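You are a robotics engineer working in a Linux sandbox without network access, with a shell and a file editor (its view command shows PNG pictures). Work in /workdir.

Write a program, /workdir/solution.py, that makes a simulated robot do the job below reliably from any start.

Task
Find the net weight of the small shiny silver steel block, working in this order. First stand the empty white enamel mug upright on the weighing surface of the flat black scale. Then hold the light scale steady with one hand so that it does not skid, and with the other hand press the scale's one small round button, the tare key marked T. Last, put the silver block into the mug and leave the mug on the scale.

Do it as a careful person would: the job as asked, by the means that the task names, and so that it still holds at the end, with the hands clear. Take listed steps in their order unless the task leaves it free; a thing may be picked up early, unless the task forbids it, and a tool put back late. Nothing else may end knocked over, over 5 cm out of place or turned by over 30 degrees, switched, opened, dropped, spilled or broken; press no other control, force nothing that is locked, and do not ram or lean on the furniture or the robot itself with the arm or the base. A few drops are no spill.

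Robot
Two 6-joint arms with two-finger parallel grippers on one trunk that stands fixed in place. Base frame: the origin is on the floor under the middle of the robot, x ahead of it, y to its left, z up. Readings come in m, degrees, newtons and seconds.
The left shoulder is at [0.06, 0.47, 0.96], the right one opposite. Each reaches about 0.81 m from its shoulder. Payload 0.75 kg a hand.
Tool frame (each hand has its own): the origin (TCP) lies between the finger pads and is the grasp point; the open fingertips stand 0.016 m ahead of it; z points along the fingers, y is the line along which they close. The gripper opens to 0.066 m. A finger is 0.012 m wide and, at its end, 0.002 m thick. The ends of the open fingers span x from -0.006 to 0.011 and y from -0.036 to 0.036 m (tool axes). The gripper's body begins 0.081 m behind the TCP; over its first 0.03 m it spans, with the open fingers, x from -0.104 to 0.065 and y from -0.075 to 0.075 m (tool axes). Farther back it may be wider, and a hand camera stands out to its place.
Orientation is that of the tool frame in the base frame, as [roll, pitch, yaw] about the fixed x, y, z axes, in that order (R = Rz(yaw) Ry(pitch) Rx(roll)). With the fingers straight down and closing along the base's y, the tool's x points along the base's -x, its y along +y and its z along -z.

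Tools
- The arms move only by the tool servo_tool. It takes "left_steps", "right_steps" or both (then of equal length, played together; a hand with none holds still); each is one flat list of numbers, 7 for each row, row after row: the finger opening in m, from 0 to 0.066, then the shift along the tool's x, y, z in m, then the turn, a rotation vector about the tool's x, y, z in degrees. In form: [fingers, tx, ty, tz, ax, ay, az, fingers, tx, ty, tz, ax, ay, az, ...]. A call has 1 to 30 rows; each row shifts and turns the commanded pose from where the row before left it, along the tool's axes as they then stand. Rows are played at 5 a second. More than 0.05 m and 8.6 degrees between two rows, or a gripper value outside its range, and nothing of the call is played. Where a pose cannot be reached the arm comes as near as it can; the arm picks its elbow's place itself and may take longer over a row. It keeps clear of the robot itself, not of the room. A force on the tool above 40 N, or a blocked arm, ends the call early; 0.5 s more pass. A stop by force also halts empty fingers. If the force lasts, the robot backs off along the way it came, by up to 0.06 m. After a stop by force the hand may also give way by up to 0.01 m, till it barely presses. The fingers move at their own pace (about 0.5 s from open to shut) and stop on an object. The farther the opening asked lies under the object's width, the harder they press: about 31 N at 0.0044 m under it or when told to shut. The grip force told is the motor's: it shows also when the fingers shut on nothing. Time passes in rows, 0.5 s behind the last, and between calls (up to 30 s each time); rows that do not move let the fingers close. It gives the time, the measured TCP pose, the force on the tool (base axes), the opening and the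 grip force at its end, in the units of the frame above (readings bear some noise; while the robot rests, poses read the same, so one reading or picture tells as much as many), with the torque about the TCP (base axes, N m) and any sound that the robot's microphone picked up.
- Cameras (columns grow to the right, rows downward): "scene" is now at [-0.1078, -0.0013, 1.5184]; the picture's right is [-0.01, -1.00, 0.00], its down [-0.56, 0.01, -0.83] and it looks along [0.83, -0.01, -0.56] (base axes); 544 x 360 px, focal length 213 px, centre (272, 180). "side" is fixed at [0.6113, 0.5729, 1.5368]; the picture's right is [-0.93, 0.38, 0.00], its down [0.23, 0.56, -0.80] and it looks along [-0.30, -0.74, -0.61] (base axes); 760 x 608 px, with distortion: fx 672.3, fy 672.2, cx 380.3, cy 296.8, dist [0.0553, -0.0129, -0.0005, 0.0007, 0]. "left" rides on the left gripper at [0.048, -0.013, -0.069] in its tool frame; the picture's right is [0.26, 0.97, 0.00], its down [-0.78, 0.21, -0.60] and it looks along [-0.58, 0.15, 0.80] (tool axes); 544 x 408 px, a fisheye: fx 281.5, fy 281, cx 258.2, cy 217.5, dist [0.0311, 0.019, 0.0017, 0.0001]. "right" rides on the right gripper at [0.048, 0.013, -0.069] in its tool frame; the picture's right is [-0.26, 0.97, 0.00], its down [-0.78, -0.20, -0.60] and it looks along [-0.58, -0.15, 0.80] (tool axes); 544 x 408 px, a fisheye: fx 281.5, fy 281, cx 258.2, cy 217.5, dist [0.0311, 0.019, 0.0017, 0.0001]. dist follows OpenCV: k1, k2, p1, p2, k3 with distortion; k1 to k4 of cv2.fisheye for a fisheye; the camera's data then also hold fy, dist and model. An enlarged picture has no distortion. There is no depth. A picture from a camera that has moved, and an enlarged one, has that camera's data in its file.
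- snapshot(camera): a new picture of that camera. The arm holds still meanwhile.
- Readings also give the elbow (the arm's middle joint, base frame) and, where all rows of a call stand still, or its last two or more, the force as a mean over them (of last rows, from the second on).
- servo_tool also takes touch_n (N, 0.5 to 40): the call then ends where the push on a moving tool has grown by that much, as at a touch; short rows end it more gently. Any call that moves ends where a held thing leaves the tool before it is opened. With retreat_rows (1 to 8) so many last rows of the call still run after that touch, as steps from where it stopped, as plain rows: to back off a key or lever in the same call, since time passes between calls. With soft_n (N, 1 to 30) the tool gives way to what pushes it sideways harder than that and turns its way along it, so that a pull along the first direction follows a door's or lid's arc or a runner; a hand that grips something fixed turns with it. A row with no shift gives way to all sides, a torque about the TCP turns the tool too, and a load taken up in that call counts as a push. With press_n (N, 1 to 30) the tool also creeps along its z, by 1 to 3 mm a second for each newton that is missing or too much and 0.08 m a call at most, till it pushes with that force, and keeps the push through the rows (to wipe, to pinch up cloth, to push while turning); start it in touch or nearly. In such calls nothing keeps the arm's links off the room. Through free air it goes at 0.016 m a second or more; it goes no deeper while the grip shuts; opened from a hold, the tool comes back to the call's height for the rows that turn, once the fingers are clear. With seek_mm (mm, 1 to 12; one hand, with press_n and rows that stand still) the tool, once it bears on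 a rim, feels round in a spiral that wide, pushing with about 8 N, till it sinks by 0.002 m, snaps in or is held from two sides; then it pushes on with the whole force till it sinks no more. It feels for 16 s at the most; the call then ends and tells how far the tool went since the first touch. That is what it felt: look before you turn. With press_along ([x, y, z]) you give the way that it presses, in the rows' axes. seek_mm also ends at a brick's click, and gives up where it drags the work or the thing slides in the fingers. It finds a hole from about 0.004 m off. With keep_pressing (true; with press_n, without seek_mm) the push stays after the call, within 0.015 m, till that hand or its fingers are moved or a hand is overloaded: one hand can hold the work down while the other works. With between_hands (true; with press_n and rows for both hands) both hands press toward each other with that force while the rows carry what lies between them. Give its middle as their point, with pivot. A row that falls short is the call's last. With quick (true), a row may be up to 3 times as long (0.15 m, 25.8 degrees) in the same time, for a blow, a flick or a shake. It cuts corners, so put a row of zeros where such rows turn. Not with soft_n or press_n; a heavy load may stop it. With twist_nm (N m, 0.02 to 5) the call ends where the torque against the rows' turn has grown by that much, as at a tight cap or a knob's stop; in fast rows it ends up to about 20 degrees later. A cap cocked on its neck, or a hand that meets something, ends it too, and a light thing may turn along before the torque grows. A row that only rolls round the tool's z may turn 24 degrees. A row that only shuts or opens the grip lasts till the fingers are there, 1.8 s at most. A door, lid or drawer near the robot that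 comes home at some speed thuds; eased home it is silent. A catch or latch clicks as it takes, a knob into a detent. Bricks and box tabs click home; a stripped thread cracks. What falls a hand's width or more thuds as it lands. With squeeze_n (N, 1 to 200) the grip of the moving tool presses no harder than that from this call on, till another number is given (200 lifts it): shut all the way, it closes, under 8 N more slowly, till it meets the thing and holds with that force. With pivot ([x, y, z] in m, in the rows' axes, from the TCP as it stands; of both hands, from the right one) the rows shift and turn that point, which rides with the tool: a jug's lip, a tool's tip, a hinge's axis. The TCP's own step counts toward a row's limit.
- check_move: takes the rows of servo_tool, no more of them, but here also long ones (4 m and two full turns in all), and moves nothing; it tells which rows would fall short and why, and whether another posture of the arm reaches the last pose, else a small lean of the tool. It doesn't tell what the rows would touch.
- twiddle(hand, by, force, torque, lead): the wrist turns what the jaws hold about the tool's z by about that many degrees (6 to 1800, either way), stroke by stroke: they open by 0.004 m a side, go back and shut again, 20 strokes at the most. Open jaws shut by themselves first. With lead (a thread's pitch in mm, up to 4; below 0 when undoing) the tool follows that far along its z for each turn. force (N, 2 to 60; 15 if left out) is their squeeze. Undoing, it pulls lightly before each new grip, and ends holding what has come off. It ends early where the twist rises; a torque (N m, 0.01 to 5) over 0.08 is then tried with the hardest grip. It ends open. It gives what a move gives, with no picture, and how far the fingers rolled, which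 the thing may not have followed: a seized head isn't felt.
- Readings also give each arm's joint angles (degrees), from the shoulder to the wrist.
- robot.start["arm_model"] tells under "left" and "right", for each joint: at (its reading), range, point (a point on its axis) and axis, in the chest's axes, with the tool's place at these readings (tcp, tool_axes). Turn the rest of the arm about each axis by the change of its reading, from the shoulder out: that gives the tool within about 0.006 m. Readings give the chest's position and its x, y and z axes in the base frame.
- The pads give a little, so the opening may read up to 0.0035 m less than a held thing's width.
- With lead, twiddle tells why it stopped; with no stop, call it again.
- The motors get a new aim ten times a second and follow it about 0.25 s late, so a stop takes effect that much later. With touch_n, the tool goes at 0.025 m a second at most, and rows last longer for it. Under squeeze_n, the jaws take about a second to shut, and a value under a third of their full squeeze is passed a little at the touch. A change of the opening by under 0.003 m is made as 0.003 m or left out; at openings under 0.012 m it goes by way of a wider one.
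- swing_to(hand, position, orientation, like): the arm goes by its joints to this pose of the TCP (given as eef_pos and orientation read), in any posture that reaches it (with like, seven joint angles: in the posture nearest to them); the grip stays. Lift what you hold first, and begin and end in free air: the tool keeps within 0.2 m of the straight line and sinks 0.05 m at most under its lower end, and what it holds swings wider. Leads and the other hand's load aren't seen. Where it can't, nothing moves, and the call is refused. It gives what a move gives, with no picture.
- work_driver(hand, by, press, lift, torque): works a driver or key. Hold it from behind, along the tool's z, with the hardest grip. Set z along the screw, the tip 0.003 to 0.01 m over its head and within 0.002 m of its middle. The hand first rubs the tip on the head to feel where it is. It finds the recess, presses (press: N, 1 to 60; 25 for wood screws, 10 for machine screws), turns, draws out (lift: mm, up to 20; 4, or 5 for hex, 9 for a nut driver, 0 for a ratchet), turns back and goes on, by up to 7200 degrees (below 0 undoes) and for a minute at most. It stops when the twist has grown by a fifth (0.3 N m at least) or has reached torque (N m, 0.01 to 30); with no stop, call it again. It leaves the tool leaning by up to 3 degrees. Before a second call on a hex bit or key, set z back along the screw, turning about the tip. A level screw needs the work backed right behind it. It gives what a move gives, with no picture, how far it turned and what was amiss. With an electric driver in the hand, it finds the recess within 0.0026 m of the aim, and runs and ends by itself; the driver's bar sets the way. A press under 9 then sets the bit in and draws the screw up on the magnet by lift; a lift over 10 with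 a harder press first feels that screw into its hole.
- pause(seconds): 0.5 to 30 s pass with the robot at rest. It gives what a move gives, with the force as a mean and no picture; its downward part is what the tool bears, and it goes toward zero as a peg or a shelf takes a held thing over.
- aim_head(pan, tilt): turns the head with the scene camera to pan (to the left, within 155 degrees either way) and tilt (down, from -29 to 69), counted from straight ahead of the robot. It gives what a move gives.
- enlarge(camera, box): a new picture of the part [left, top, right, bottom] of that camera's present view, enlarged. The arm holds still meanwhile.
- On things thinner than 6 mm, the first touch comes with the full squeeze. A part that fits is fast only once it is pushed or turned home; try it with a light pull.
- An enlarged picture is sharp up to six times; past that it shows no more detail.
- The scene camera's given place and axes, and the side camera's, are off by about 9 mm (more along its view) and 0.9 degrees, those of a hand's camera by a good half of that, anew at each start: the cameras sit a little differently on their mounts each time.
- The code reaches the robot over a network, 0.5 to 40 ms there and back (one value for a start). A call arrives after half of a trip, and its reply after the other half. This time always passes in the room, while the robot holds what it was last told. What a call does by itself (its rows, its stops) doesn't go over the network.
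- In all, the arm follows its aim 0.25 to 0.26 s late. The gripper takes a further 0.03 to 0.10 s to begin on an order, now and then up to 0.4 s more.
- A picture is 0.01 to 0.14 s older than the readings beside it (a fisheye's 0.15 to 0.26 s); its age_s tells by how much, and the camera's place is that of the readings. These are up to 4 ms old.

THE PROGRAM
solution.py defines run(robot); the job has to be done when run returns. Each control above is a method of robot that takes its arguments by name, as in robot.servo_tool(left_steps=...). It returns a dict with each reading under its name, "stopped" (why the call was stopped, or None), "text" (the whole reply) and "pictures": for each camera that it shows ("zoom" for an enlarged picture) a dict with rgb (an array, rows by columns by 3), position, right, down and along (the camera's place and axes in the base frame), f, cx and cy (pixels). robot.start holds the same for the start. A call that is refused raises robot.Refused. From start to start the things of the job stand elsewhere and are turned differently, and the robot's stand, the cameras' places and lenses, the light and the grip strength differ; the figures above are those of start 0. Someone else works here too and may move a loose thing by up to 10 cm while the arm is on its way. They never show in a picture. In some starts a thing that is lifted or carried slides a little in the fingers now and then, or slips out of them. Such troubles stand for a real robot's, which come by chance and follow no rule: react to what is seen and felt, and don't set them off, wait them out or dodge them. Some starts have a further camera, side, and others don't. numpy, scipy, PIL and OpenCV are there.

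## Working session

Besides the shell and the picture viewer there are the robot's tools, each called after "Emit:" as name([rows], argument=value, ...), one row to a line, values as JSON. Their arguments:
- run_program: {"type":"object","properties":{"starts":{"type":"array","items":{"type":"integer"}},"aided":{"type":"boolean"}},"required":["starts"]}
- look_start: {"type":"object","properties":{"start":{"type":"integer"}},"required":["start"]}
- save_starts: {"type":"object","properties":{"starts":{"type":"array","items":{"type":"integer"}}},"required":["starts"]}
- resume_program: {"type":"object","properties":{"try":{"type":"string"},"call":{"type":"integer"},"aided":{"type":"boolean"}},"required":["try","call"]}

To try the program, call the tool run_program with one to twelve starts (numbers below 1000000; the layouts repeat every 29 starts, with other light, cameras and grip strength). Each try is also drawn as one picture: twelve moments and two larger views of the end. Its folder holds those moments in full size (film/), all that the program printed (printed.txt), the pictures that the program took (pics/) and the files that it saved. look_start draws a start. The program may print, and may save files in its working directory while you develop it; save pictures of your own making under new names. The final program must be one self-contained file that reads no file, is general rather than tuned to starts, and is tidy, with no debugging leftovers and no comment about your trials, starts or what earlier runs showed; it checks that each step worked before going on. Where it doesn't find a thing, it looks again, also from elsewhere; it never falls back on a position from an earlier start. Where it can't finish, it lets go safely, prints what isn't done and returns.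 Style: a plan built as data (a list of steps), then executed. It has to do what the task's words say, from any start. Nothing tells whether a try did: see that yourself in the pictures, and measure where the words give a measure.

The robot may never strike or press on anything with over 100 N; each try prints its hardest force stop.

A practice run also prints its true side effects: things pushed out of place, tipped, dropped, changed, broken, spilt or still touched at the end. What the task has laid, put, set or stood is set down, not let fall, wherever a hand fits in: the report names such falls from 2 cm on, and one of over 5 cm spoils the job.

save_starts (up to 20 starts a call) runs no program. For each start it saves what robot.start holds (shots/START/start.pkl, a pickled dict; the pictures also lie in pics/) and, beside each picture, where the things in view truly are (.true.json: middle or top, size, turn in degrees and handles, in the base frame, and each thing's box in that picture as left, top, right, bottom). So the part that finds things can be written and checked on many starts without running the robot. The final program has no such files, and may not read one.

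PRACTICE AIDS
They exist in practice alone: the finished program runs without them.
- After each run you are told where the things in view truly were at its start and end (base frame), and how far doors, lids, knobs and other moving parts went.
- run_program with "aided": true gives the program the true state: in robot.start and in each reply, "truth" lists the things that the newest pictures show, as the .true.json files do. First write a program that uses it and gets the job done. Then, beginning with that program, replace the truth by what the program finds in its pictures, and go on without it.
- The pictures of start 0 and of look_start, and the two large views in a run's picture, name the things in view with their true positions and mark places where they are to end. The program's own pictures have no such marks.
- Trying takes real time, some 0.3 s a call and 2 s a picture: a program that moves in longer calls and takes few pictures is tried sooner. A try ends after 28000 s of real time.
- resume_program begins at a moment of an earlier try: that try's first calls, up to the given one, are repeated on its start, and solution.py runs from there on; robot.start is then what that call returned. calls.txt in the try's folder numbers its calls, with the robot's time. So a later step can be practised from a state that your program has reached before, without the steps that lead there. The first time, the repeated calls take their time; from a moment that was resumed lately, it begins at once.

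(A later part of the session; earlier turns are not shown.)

Emit:
run_program(starts=[1048,1049,1051,1052,1056,1059], aided=true)

```text
start 1048: the program ran to its end; ended at 934 s after 583 calls; force stops 0; side effects: none; picture: runs/049_start1048/film.png
truly, at the start (base frame, m): enamel mug middle [0.407, -0.09, 0.94], turned 138.0 degrees; parts scale pan top [0.472, 0.112, 0.918], turned -173.0 degrees; parts scale middle [0.47, 0.13, 0.909], turned -173.0 degrees; hydraulic shop press middle [-2.18, -0.52, 0.765], turned 90.0 degrees; parts scale tare button middle [0.405, 0.209, 0.919], slid to -0.0 (shut 0.0, open 0.002); steel spacer block middle [0.339, 0.158, 0.907], turned 97.0 degrees; tinned lug on a board middle [0.4, -0.42, 0.911], turned -90.0 degrees; wire splice with sleeve middle [0.4, -0.6, 0.907], turned 100.0 degrees; dial gauge plunger middle [0.55, -0.34, 1.054], slid to -0.0 (shut 0.0, open 0.03); solder spool middle [0.5, -0.453, 0.914], turned -90.0 degrees; dial gauge stand middle [0.563, -0.34, 0.995], turned -90.0 degrees; finishing rag middle [0.533, 0.314, 0.902], its own corners [[0.613, 0.278, 0.901], [0.609, 0.278, 0.903], [0.46, 0.281, 0.901], [0.457, 0.284, 0.901]], 55% lying open; tapper spindle middle [0.46, -0.86, 1.06], slid to 0.0 (shut 0.0, open 0.012)
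truly, at the end (base frame, m): enamel mug middle [0.459, 0.112, 0.958], turned -154.0 degrees; parts scale pan top [0.473, 0.113, 0.918], turned -173.0 degrees; parts scale middle [0.47, 0.131, 0.909], turned -173.0 degrees; hydraulic shop press middle [-2.18, -0.52, 0.765], turned 90.0 degrees; parts scale tare button middle [0.405, 0.21, 0.919], slid to -0.0 (shut 0.0, open 0.002); steel spacer block middle [0.406, 0.134, 0.925], turned -179.0 degrees; powder coated bracket middle [0.34, 0.5, 0.917], turned 100.0 degrees; tinned lug on a board middle [0.4, -0.42, 0.911], turned -90.0 degrees; gummed carburetor middle [0.42, 0.6, 0.926], turned 105.0 degrees; wire splice with sleeve middle [0.4, -0.6, 0.907], turned 100.0 degrees; dial gauge plunger middle [0.55, -0.34, 1.054], slid to -0.0 (shut 0.0, open 0.03); solder spool middle [0.5, -0.453, 0.914], turned -90.0 degrees; dial gauge stand middle [0.563, -0.34, 0.995], turned -90.0 degrees; finishing rag middle [0.533, 0.314, 0.902], its own corners [[0.613, 0.278, 0.901], [0.609, 0.278, 0.903], [0.46, 0.281, 0.901], [0.457, 0.284, 0.901]], 55% lying open
truly, parts that move: parts scale tare button slides from 0 (shut) to 2 (open) mm: -0 at the start, -0 to 2 on the way, -0 at the end; dial gauge plunger slides from 0 (shut) to 30 (open) mm: -0 at the start, -0 to -0 on the way, -0 at the end; tapper spindle slides from 0 (shut) to 12 (open) mm: 0 at the start, 0 to 0 on the way, 0 at the end; paint shaker switch turns from 0 (shut) to 50 (open) degrees: -0 at the start, -0 to -0 on the way, -0 at the end; paint shaker cradle turns from -40 (shut) to 40 (open) degrees: -40 at the start, -40 to -40 on the way, -40 at the end; tape drawer slides from 0 (shut) to 328 (open) mm: 0 at the start, 0 to 0 on the way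, 0 at the end; screwdriver drawer slides from 0 (shut) to 328 (open) mm: -0 at the start, -0 to -0 on the way, -0 at the end; soldering station dial turns from 0 (shut) to 200 (open) degrees: 0 at the start, 0 to 0 on the way, 0 at the end
Trying to put the block into the mug: dev drop
Trying to put the block into the mug: the block can't be brought to its place
Trying to put the block into the mug: the block can't be brought to its place
Trying to put the block into the mug: the block can't be brought to its place
Trying to put the block into the mug: the block can't be brought to its place
Trying to put the block into the mug: the block is not where it was
Trying to put the block into the mug: the block is not where it was
Trying to put the block into the mug: the block is not where it was
Trying to put the block into the mug: the block can't be brought to its place
Trying to put the block into the mug: the block can't be brought to its place
Trying to put the block into the mug: the block is not where it was
Trying to put the block into the mug: the block can't be brought to its place
Not done: put the block into the mug

start 1049: the program ran to its end; ended at 372 s after 257 calls; force stops 0; side effects: none; picture: runs/049_start1049/film.png
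truly, at the start (base frame, m): enamel mug middle [0.436, 0.097, 0.94], turned 95.0 degrees; parts scale pan top [0.549, 0.311, 0.918], turned -3.0 degrees; parts scale middle [0.548, 0.293, 0.909], turned -3.0 degrees; hydraulic shop press middle [-2.18, -0.37, 0.765], turned 90.0 degrees; parts scale tare button middle [0.598, 0.204, 0.919], slid to -0.0 (shut 0.0, open 0.002); steel spacer block middle [0.311, 0.262, 0.907], turned 94.0 degrees; wire splice with sleeve middle [0.4, -0.45, 0.907], turned 100.0 degrees; tapper spindle middle [0.46, -0.71, 1.06], slid to 0.0 (shut 0.0, open 0.012); tinned lug on a board middle [0.4, -0.27, 0.911], turned -90.0 degrees; tapper crank middle [0.46, -0.769, 1.151], turned to 0.0 degrees (shut 0.0, open 4320.0); solder spool middle [0.5, -0.303, 0.914], turned -90.0 degrees; dial gauge plunger middle [0.55, -0.19, 1.054], slid to -0.0 (shut 0.0, open 0.03); finishing rag middle [0.533, 0.464, 0.902], its own corners [[0.613, 0.428, 0.901], [0.609, 0.428, 0.903], [0.46, 0.431, 0.901], [0.457, 0.434, 0.901]], 55% lying open; paint shaker switch middle [0.654, 0.21, 0.929], turned to -0.0 degrees (shut 0.0, open 50.0); marker drawer middle [0.476, -0.548, 0.765], slid to 0.0 (shut 0.0, open 0.328); powder coated bracket middle [0.34, 0.65, 0.917], turned 100.0 degrees
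truly, at the end (base frame, m): enamel mug middle [0.436, 0.332, 0.958], turned 162.0 degrees; parts scale pan top [0.461, 0.312, 0.918], turned -6.0 degrees; parts scale middle [0.459, 0.294, 0.909], turned -6.0 degrees; hydraulic shop press middle [-2.18, -0.37, 0.765], turned 90.0 degrees; parts scale tare button middle [0.506, 0.203, 0.919], slid to -0.0 (shut 0.0, open 0.002); steel spacer block middle [0.44, 0.336, 0.929], turned 141.0 degrees; wire splice with sleeve middle [0.4, -0.45, 0.907], turned 100.0 degrees; powder coated bracket middle [0.34, 0.65, 0.917], turned 100.0 degrees; tinned lug on a board middle [0.4, -0.27, 0.911], turned -90.0 degrees; tapper crank middle [0.46, -0.769, 1.151], turned to 0.0 degrees (shut 0.0, open 4320.0); finishing rag middle [0.533, 0.464, 0.902], its own corners [[0.613, 0.428, 0.901], [0.609, 0.428, 0.903], [0.46, 0.431, 0.901], [0.457, 0.434, 0.901]], 55% lying open; gummed carburetor middle [0.42, 0.75, 0.926], turned 105.0 degrees; solder spool middle [0.5, -0.303, 0.914], turned -90.0 degrees; dial gauge plunger middle [0.55, -0.19, 1.054], slid to -0.0 (shut 0.0, open 0.03)
truly, parts that move: parts scale tare button slides from 0 (shut) to 2 (open) mm: -0 at the start, -0 to 2 on the way, -0 at the end; tapper spindle slides from 0 (shut) to 12 (open) mm: 0 at the start, 0 to 0 on the way, 0 at the end; tapper crank turns from 0 (shut) to 4320 (open) degrees: 0 at the start, 0 to 0 on the way, 0 at the end; dial gauge plunger slides from 0 (shut) to 30 (open) mm: -0 at the start, -0 to -0 on the way, -0 at the end; paint shaker switch turns from 0 (shut) to 50 (open) degrees: -0 at the start, -0 to -0 on the way, -0 at the end; marker drawer slides from 0 (shut) to 328 (open) mm: 0 at the start, 0 to 0 on the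 way, 0 at the end; paint shaker cradle turns from -40 (shut) to 40 (open) degrees: -40 at the start, -40 to -40 on the way, -40 at the end; ultrasonic cleaner switch turns from 0 (shut) to 50 (open) degrees: -0 at the start, -0 to -0 on the way, -0 at the end
Trying to have the scale within reach of both hands: the scale is not where it was
Trying to put the block into the mug: dev drop
Trying to put the block into the mug: the block is not where it was
Trying to put the block into the mug: dev drop
Trying to put the block into the mug: dev drop
Done; the display shows a net weight of 140 g.

start 1051: the program ran to its end; ended at 1015 s after 631 calls; force stops 0; side effects: spacer on the floor; picture: runs/049_start1051/film.png
truly, at the start (base frame, m): enamel mug middle [0.434, -0.121, 0.94], turned 57.0 degrees; parts scale pan top [0.428, 0.19, 0.918], turned 76.0 degrees; parts scale middle [0.445, 0.186, 0.909], turned 76.0 degrees; parts scale tare button middle [0.542, 0.219, 0.919], slid to -0.0 (shut 0.0, open 0.002); steel spacer block middle [0.368, 0.021, 0.907], turned -51.0 degrees; wire splice with sleeve middle [0.4, -0.55, 0.907], turned 100.0 degrees; tinned lug on a board middle [0.4, -0.37, 0.911], turned -90.0 degrees; dial gauge plunger middle [0.55, -0.29, 1.054], slid to -0.0 (shut 0.0, open 0.03); solder spool middle [0.5, -0.403, 0.914], turned -90.0 degrees; dial gauge stand middle [0.563, -0.29, 0.995], turned -90.0 degrees; finishing rag middle [0.533, 0.364, 0.902], its own corners [[0.613, 0.328, 0.901], [0.609, 0.328, 0.903], [0.46, 0.331, 0.901], [0.457, 0.334, 0.901]], 55% lying open; tapper crank middle [0.46, -0.869, 1.151], turned to 0.0 degrees (shut 0.0, open 4320.0); paint shaker switch middle [0.654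, 0.11, 0.929], turned to -0.0 degrees (shut 0.0, open 50.0)
truly, at the end (base frame, m): enamel mug middle [0.415, 0.17, 0.958], turned 150.0 degrees; parts scale pan top [0.428, 0.19, 0.918], turned 76.0 degrees; parts scale middle [0.445, 0.186, 0.909], turned 76.0 degrees; hydraulic shop press middle [-2.18, -0.47, 0.765], turned 90.0 degrees; parts scale tare button middle [0.542, 0.219, 0.919], slid to -0.0 (shut 0.0, open 0.002); steel spacer block middle [0.223, 0.429, 0.007], turned 73.0 degrees; powder coated bracket middle [0.34, 0.55, 0.917], turned 100.0 degrees; wire splice with sleeve middle [0.4, -0.55, 0.907], turned 100.0 degrees; tinned lug on a board middle [0.4, -0.37, 0.911], turned -90.0 degrees; gummed carburetor middle [0.42, 0.65, 0.926], turned 105.0 degrees; solder spool middle [0.5, -0.403, 0.914], turned -90.0 degrees; dial gauge plunger middle [0.55, -0.29, 1.054], slid to -0.0 (shut 0.0, open 0.03); finishing rag middle [0.533, 0.364, 0.902], its own corners [[0.613, 0.328, 0.901], [0.609, 0.328, 0.903], [0.46, 0.331, 0.901], [0.457, 0.334, 0.901]], 55% lying open; dial gauge stand middle [0.563, -0.29, 0.995], turned -90.0 degrees
truly, parts that move: parts scale tare button slides from 0 (shut) to 2 (open) mm: -0 at the start, -0 to 1.7 on the way, -0 at the end; dial gauge plunger slides from 0 (shut) to 30 (open) mm: -0 at the start, -0 to -0 on the way, -0 at the end; tapper crank turns from 0 (shut) to 4320 (open) degrees: 0 at the start, 0 to 0 on the way, 0 at the end; paint shaker switch turns from 0 (shut) to 50 (open) degrees: -0 at the start, -0 to -0 on the way, -0 at the end; tape drawer slides from 0 (shut) to 328 (open) mm: 0 at the start, 0 to 0 on the way, 0 at the end; screwdriver drawer slides from 0 (shut) to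 328 (open) mm: -0 at the start, -0 to -0 on the way, -0 at the end; paint shaker cradle turns from -40 (shut) to 40 (open) degrees: -40 at the start, -40 to -40 on the way, -40 at the end; soldering station dial turns from 0 (shut) to 200 (open) degrees: 0 at the start, 0 to 0 on the way, 0 at the end
Trying to stand the mug on the scale: the mug is not where it was
Trying to put the block into the mug: the left arm was stopped: stopped in row 7 (left hand): the held thing left the tool; the commanded pose is now the measured one
Trying to put the block into the mug: dev drop
Trying to put the block into the mug: dev drop
Trying to put the block into the mug: the block was not found
Trying to put the block into the mug: the block was not found
Trying to put the block into the mug: the block was not found
Trying to put the block into the mug: the block was not found
Trying to put the block into the mug: the block was not found
Trying to put the block into the mug: the block was not found
Trying to put the block into the mug: the block was not found
Trying to put the block into the mug: the block was not found
Trying to put the block into the mug: the block was not found
Not done: put the block into the mug

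start 1052: the program ran to its end; ended at 929 s after 603 calls; force stops 0; side effects: spacer is still touched; spacer was dropped, not set down; picture: runs/049_start1052/film.png
truly, at the start (base frame, m): enamel mug middle [0.405, -0.138, 0.94], turned -168.0 degrees; parts scale pan top [0.495, 0.119, 0.918], turned 116.0 degrees; parts scale middle [0.511, 0.127, 0.909], turned 116.0 degrees; hydraulic shop press middle [-2.18, -0.52, 0.765], turned 90.0 degrees; parts scale tare button middle [0.564, 0.214, 0.919], slid to -0.0 (shut 0.0, open 0.002); steel spacer block middle [0.297, 0.106, 0.907], turned 81.0 degrees; finishing rag middle [0.533, 0.314, 0.902], its own corners [[0.613, 0.278, 0.901], [0.609, 0.278, 0.903], [0.46, 0.281, 0.901], [0.457, 0.284, 0.901]], 55% lying open; dial gauge plunger middle [0.55, -0.34, 1.054], slid to -0.0 (shut 0.0, open 0.03); powder coated bracket middle [0.34, 0.5, 0.917], turned 100.0 degrees; tinned lug on a board middle [0.4, -0.42, 0.911], turned -90.0 degrees; dial gauge stand middle [0.563, -0.34, 0.995], turned -90.0 degrees; tape drawer middle [0.476, 0.252, 0.765], slid to 0.0 (shut 0.0, open 0.328); soldering iron lead middle [0.624, -0.194, 0.906]
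truly, at the end (base frame, m): enamel mug middle [0.482, 0.125, 0.958], turned 146.0 degrees; parts scale pan top [0.496, 0.119, 0.918], turned 117.0 degrees; parts scale middle [0.512, 0.127, 0.909], turned 117.0 degrees; hydraulic shop press middle [-2.18, -0.52, 0.765], turned 90.0 degrees; parts scale tare button middle [0.564, 0.215, 0.919], slid to -0.0 (shut 0.0, open 0.002); steel spacer block middle [0.122, -0.045, 0.147], turned 82.0 degrees; powder coated bracket middle [0.34, 0.5, 0.917], turned 100.0 degrees; tinned lug on a board middle [0.4, -0.42, 0.911], turned -90.0 degrees; gummed carburetor middle [0.42, 0.6, 0.926], turned 105.0 degrees; wire splice with sleeve middle [0.4, -0.6, 0.907], turned 100.0 degrees; dial gauge plunger middle [0.55, -0.34, 1.054], slid to -0.0 (shut 0.0, open 0.03); solder spool middle [0.5, -0.453, 0.914], turned -90.0 degrees; dial gauge stand middle [0.563, -0.34, 0.995], turned -90.0 degrees; finishing rag middle [0.533, 0.314, 0.902], its own corners [[0.613, 0.278, 0.901], [0.609, 0.278, 0.903], [0.46, 0.281, 0.901], [0.457, 0.284, 0.901]], 55% lying open
truly, parts that move: parts scale tare button slides from 0 (shut) to 2 (open) mm: -0 at the start, -0 to 2 on the way, -0 at the end; dial gauge plunger slides from 0 (shut) to 30 (open) mm: -0 at the start, -0 to -0 on the way, -0 at the end; tape drawer slides from 0 (shut) to 328 (open) mm: 0 at the start, 0 to 0 on the way, 0 at the end; paint shaker switch turns from 0 (shut) to 50 (open) degrees: -0 at the start, -0 to -0 on the way, -0 at the end; paint shaker cradle turns from -40 (shut) to 40 (open) degrees: -40 at the start, -40 to -40 on the way, -40 at the end; screwdriver drawer slides from 0 (shut) to 328 (open) mm: -0 at the start, -0 to -0 on the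 way, -0 at the end; soldering station dial turns from 0 (shut) to 200 (open) degrees: 0 at the start, 0 to 0 on the way, 0 at the end; ultrasonic cleaner switch turns from 0 (shut) to 50 (open) degrees: -0 at the start, -0 to -0 on the way, -0 at the end
Trying to put the block into the mug: dev drop
Trying to put the block into the mug: the block was not found
Trying to put the block into the mug: the block was not found
Trying to put the block into the mug: the block was not found
Trying to put the block into the mug: the block was not found
Trying to put the block into the mug: the block was not found
Trying to put the block into the mug: the block was not found
Trying to put the block into the mug: the block was not found
Trying to put the block into the mug: the block was not found
Trying to put the block into the mug: the block was not found
Trying to put the block into the mug: the block was not found
Trying to put the block into the mug: the block was not found
Not done: put the block into the mug

start 1056: the program ran to its end; ended at 416 s after 281 calls; force stops 0; side effects: none; picture: runs/049_start1056/film.png
truly, at the start (base frame, m): enamel mug middle [0.331, -0.121, 0.94], turned 159.0 degrees; parts scale pan top [0.501, 0.093, 0.918], turned 90.0 degrees; parts scale middle [0.519, 0.093, 0.909], turned 90.0 degrees; parts scale tare button middle [0.605, 0.148, 0.919], slid to -0.0 (shut 0.0, open 0.002); steel spacer block middle [0.363, 0.148, 0.907], turned -140.0 degrees; tinned lug on a board middle [0.4, -0.47, 0.911], turned -90.0 degrees; dial gauge plunger middle [0.55, -0.39, 1.054], slid to -0.0 (shut 0.0, open 0.03); solder spool middle [0.5, -0.503, 0.914], turned -90.0 degrees; wire splice with sleeve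 middle [0.4, -0.65, 0.907], turned 100.0 degrees; dial gauge stand middle [0.563, -0.39, 0.995], turned -90.0 degrees; powder coated bracket middle [0.34, 0.45, 0.917], turned 100.0 degrees; finishing rag middle [0.533, 0.264, 0.902], its own corners [[0.613, 0.228, 0.901], [0.609, 0.228, 0.903], [0.46, 0.231, 0.901], [0.457, 0.234, 0.901]], 55% lying open; tape drawer middle [0.476, 0.202, 0.765], slid to 0.0 (shut 0.0, open 0.328); gummed carburetor middle [0.42, 0.55, 0.926], turned 105.0 degrees
truly, at the end (base frame, m): enamel mug middle [0.485, 0.073, 0.958], turned -134.0 degrees; parts scale pan top [0.501, 0.093, 0.918], turned 90.0 degrees; parts scale middle [0.519, 0.093, 0.909], turned 90.0 degrees; parts scale tare button middle [0.605, 0.148, 0.919], slid to -0.0 (shut 0.0, open 0.002); steel spacer block middle [0.492, 0.091, 0.942], turned 140.0 degrees; powder coated bracket middle [0.34, 0.45, 0.917], turned 100.0 degrees; tinned lug on a board middle [0.4, -0.47, 0.911], turned -90.0 degrees; gummed carburetor middle [0.42, 0.55, 0.926], turned 105.0 degrees; dial gauge plunger middle [0.55, -0.39, 1.054], slid to -0.0 (shut 0.0, open 0.03); wire splice with sleeve middle [0.4, -0.65, 0.907], turned 100.0 degrees; solder spool middle [0.5, -0.503, 0.914], turned -90.0 degrees; dial gauge stand middle [0.563, -0.39, 0.995], turned -90.0 degrees; finishing rag middle [0.533, 0.264, 0.902], its own corners [[0.613, 0.228, 0.901], [0.609, 0.228, 0.903], [0.46, 0.231, 0.901], [0.457, 0.234, 0.901]], 55% lying open; rusty coat hook middle [0.4, 0.8, 0.919], turned 110.0 degrees
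truly, parts that move: parts scale tare button slides from 0 (shut) to 2 (open) mm: -0 at the start, -0 to 1 on the way, -0 at the end; dial gauge plunger slides from 0 (shut) to 30 (open) mm: -0 at the start, -0 to -0 on the way, -0 at the end; tape drawer slides from 0 (shut) to 328 (open) mm: 0 at the start, 0 to 0 on the way, 0 at the end; paint shaker switch turns from 0 (shut) to 50 (open) degrees: -0 at the start, -0 to -0 on the way, -0 at the end; ultrasonic cleaner switch turns from 0 (shut) to 50 (open) degrees: -0 at the start, -0 to -0 on the way, -0 at the end; paint shaker cradle turns from -40 (shut) to 40 (open) degrees: -40 at the start, -40 to -40 on the way, -40 at the end; screwdriver drawer slides from 0 (shut) to 328 (open) mm: -0 at the start, -0 to -0 on the way, -0 at the end; soldering station dial turns from 0 (shut) to 200 (open) degrees: 0 at the start, 0 to 0 on the way, 0 at the end
Trying to stand the mug on the scale: the mug is not where it was
Trying to put the block into the mug: dev drop
Trying to put the block into the mug: dev drop
Trying to put the block into the mug: dev drop
Done; the display shows a net weight of 140 g.

start 1059: the program ran to its end; ended at 1096 s after 706 calls; force stops 0; side effects: none; picture: runs/049_start1059/film.png
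truly, at the start (base frame, m): enamel mug middle [0.51, -0.097, 0.94], turned 64.0 degrees; parts scale pan top [0.531, 0.194, 0.918], turned -56.0 degrees; parts scale middle [0.516, 0.184, 0.909], turned -56.0 degrees; parts scale tare button middle [0.476, 0.09, 0.919], slid to -0.0 (shut 0.0, open 0.002); steel spacer block middle [0.474, 0.013, 0.907], turned 140.0 degrees; tinned lug on a board middle [0.5, -0.37, 0.911], turned -90.0 degrees; dial gauge plunger middle [0.65, -0.29, 1.054], slid to -0.0 (shut 0.0, open 0.03)
truly, at the end (base frame, m): enamel mug middle [0.54, 0.195, 0.958], turned 19.0 degrees; parts scale pan top [0.531, 0.194, 0.918], turned -56.0 degrees; parts scale middle [0.516, 0.184, 0.909], turned -56.0 degrees; parts scale tare button middle [0.476, 0.09, 0.919], slid to -0.0 (shut 0.0, open 0.002); steel spacer block middle [0.461, 0.151, 0.925], turned 152.0 degrees; powder coated bracket middle [0.44, 0.55, 0.917], turned 100.0 degrees; wire splice with sleeve middle [0.5, -0.55, 0.907], turned 100.0 degrees; tinned lug on a board middle [0.5, -0.37, 0.911], turned -90.0 degrees; gummed carburetor middle [0.52, 0.65, 0.926], turned 105.0 degrees; solder spool middle [0.6, -0.403, 0.914], turned -90.0 degrees
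truly, parts that move: parts scale tare button slides from 0 (shut) to 2 (open) mm: -0 at the start, -0 to 1 on the way, -0 at the end; dial gauge plunger slides from 0 (shut) to 30 (open) mm: -0 at the start, -0 to -0 on the way, -0 at the end; paint shaker switch turns from 0 (shut) to 50 (open) degrees: -0 at the start, -0 to -0 on the way, -0 at the end; screwdriver drawer slides from 0 (shut) to 328 (open) mm: 0 at the start, 0 to 0 on the way, 0 at the end; soldering station dial turns from 0 (shut) to 200 (open) degrees: 0 at the start, 0 to 0 on the way, 0 at the end; tape drawer slides from 0 (shut) to 328 (open) mm: 0 at the start, 0 to 0 on the way, 0 at the end; ultrasonic cleaner switch turns from 0 (shut) to 50 (open) degrees: -0 at the start, -0 to -0 on the way, -0 at the end; paint shaker cradle turns from -40 (shut) to 40 (open) degrees: -40 at the start, -40 to -40 on the way, -40 at the end
Trying to put the block into the mug: the block is not where it was
Trying to put the block into the mug: dev drop
Trying to put the block into the mug: the block is not where it was
Trying to put the block into the mug: the block is not where it was
Trying to put the block into the mug: the block is not where it was
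Trying to put the block into the mug: the block is not where it was
Trying to put the block into the mug: the block was not found
Trying to put the block into the mug: the block is not where it was
Trying to put the block into the mug: the block was not found
Trying to put the block into the mug: the block is not where it was
Trying to put the block into the mug: the block was not found
Trying to put the block into the mug: the block was not found
Not done: put the block into the mug
```

```bash
cd /workdir && echo tries: $(ls -d runs/0[2-4]*_start* | wc -l) && grep -lE "block.*(not well in the fingers|held thing left)|put the block.*held thing left" runs/0[2-4]*/printed.txt | while read f; do echo "$f: $(grep -cE 'not well in the fingers|held thing left' $f) slips, dev drops $(grep -c 'dev drop' $f); $(tail -1 $f | cut -c1-60)"; done; for s in 1059; do echo == $s; awk '/DROP/{f=1} f' runs/049_start$s/notes.txt | grep -E "DROP|SETBACK|MATCH bright.*True|locate block [01]|MEASURE . block" | cut -c1-190 | head -36; done
```

```text
tries: 193
runs/023_start70/printed.txt: 2 slips, dev drops 0; Done; the display shows a net weight of 140 g.
runs/024_start141/printed.txt: 1 slips, dev drops 0; Done; the display shows a net weight of 140 g.
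runs/025_start159/printed.txt: 1 slips, dev drops 0; Done; the display could not be read.
runs/026_start174/printed.txt: 1 slips, dev drops 0; Done; the display shows a net weight of 140 g.
runs/026_start176/printed.txt: 3 slips, dev drops 0; Done; the display shows a net weight of 140 g.
runs/027_start179/printed.txt: 1 slips, dev drops 0; Done; the display shows a net weight of 140 g.
runs/028_start188/printed.txt: 1 slips, dev drops 0; Done; the display could not be read.
runs/028_start195/printed.txt: 1 slips, dev drops 0; Done; the display shows a net weight of 140 g.
runs/029_start155/printed.txt: 2 slips, dev drops 0; Done; the display shows a net weight of 140 g.
runs/038_start1025/printed.txt: 1 slips, dev drops 0; Done; the display shows a net weight of 140 g.
runs/038_start1033/printed.txt: 2 slips, dev drops 0; Done; the display shows a net weight of 140 g.
runs/041_start1038/printed.txt: 1 slips, dev drops 0; Done; the display shows a net weight of 140 g.
runs/041_start1047/printed.txt: 3 slips, dev drops 0; Done; the display shows a net weight of 140 g.
runs/044_start1051/printed.txt: 1 slips, dev drops 0; Done; the display shows a net weight of 140 g.
runs/044_start1054/printed.txt: 1 slips, dev drops 0; Done; the display shows a net weight of 140 g.
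runs/048_start1049/printed.txt: 4 slips, dev drops 3; Done; the display shows a net weight of 140 g.
runs/049_start1051/printed.txt: 1 slips, dev drops 2; Not done: put the block into the mug
== 1059
240 248.3 DROP row 9/12 [ 481.8  144.  1072.2] ([0.461, 0.151, 0.925], 0) mug [0.54, 0.195, 0.958] 0
240 248.3 SETBACK dev drop
248 254.0      locate block 0.66 29/44 sd 2.8
289 293.3      locate block 1.00 23/44 sd 1.2
299 299.1      locate block 0.70 30/44 sd 0.7
323 319.2      locate block 0.83 20/44 sd 3.3
325 319.2     MATCH bright 0.917 True block [ -5.6 -67.8   0.1] -26.6
340 338.3   MEASURE l block FAILED scale [0.6 4.  0.9] 0.3 mug [1.1 3.5 0.6] -1.0 block [ -4.6 -65.9   1.8] -26.6
340 338.3 SETBACK the block is not where it was
348 344.9      locate block 0.82 36/44 sd 2.9
349 344.9      locate block 0.74 25/34 sd 1.5
381 390.8   MEASURE r block FAILED scale [ 1.6  0.1 -0.3] 0.5 mug [ 2.3 -0.4 -0.5] -1.0 block [ 155.5 -521.1  -17.9] -44.7
381 390.8 SETBACK the block is not where it was
389 398.4      locate block 0.70 31/44 sd 2.8
390 398.4      locate block 0.79 27/34 sd 1.4
431 445.2      locate block 1.00 25/44 sd 1.2
465 471.0      locate block 0.84 21/44 sd 3.2
467 471.0     MATCH bright 0.917 True block [ -5.1 -67.1   0. ] -27.7
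482 492.3   MEASURE l block FAILED scale [0.1 6.7 0.6] 1.0 mug [0.8 6.1 0.3] -1.0 block [ -4.6 -63.1   1.6] -27.7
482 492.3 SETBACK the block is not where it was
490 498.4      locate block 0.68 30/44 sd 2.8
491 498.4      locate block 0.68 23/34 sd 1.6
531 535.5      locate block 1.00 25/44 sd 1.1
541 541.4      locate block 0.71 29/44 sd 0.7
565 561.0      locate block 0.83 20/44 sd 3.3
567 561.0     MATCH bright 0.917 True block [ -5.1 -67.3   0.1] -27.0
582 584.0   MEASURE l block FAILED scale [-0.5  2.3 -0.8] 0.6 mug [ 0.1  1.8 -1. ] -1.0 block [ -5.1 -67.5   0.2] -27.0
582 584.0 SETBACK the block is not where it was
590 590.2      locate block 0.68 30/44 sd 2.8
591 590.2      locate block 0.76 26/34 sd 1.4
632 633.4      locate block 1.00 25/44 sd 1.1
642 639.2      locate block 0.67 28/44 sd 0.7
666 658.9      locate block 0.79 22/44 sd 3.0
668 658.9 SETBACK the block was not found
676 665.5      locate block 0.82 36/44 sd 2.9
719 711.1      locate block 1.00 24/44 sd 1.1
```

```bash
cd /workdir && for s in 1048; do echo == $s; awk '/DROP/{f=1} f' runs/049_start$s/notes.txt | grep -E "DROP|SETBACK|MATCH bright.*True|MEASURE . block" | cut -c1-190 | head -24; done; grep -h DROP runs/049_start105[12]/notes.txt | cut -c1-170
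```

```text
== 1048
221 222.2 DROP row 15/27 [ 398.4  141.5 1068. ] ([0.406, 0.134, 0.925], 0) mug [0.459, 0.112, 0.958] 0
221 222.2 SETBACK dev drop
258 253.6     MATCH bright 0.912 True block [ 5.8  3.4 -3.4] 1.9
270 270.7   MEASURE l block ok scale [ 2.8  4.5 -6.6] -0.6 mug [ 0.9  4.  -5.2] -2.0 block [ 2.3  4.7 -5.8] 0.2
270 270.7 SETBACK the block can't be brought to its place
317 305.9     MATCH bright 0.912 True block [ 0.1  4.8 -6.3] 0.1
328 315.1   MEASURE l block ok scale [ 2.9  4.4 -6.7] -0.7 mug [ 0.9  3.5 -5.1] -2.0 block [ 2.4  4.7 -5.9] -0.2
328 315.1 SETBACK the block can't be brought to its place
365 345.8     MATCH bright 0.912 True block [ 5.7  4.3 -3.7] 1.5
377 362.8   MEASURE l block ok scale [ 2.7  4.3 -6.8] -0.7 mug [ 1.   3.3 -5.2] -2.0 block [ 2.3  4.6 -5.9] -0.1
377 362.8 SETBACK the block can't be brought to its place
424 400.0     MATCH bright 0.912 True block [ 0.2  4.5 -6.1] 0.6
435 408.9   MEASURE l block ok scale [ 2.9  4.5 -6.8] -0.7 mug [ 1.3  3.3 -5.2] -2.0 block [ 2.4  4.8 -6. ] -0.1
435 408.9 SETBACK the block can't be brought to its place
472 439.2     MATCH bright 0.912 True block [ 1.3  4.8 -6.5] -0.7
483 448.4   MEASURE l block ok scale [ 2.6  4.5 -6.9] -0.8 mug [ 0.8  3.4 -5.2] -2.0 block [ 2.1  4.9 -6. ] -0.4
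489 454.9   MEASURE l block FAILED scale [ 2.6  4.5 -6.9] -0.8 mug [ 0.8  3.4 -5.2] -2.0 block [ 2.1  4.9 -6. ] -0.4
489 454.9 SETBACK the block is not where it was
536 491.5     MATCH bright 0.912 True block [ 0.3  5.  -6.1] -0.2
572 522.9     MATCH bright 0.911 True block [ 3.5 83.  -6.4] 2.9
583 536.6   MEASURE l block FAILED scale [ 1.4  3.8 -7. ] -0.6 mug [-0.2  2.5 -5.5] -2.0 block [ 3.8 83.4 -6.2] 2.9
583 536.6 SETBACK the block is not where it was
620 563.4     MATCH bright 0.912 True block [ 2.2  4.9 -3.5] 1.6
656 597.8     MATCH bright 0.911 True block [ 4.2 83.1 -6.7] 6.5
302 321.1 DROP row 8/16 [ 367.9   98.8 1057.4] ([0.376, 0.093, 0.915], 90) mug [0.406, 0.174, 0.958] 0
365 395.7 DROP row 11/23 [ 371.   139.8 1058.9] ([0.223, 0.429, 0.007], 180) mug [0.415, 0.17, 0.958] 0
234 248.5 DROP row 14/25 [ 393.4  119.4 1068.6] ([0.122, -0.045, 0.147], 180) mug [0.482, 0.125, 0.958] 0
```

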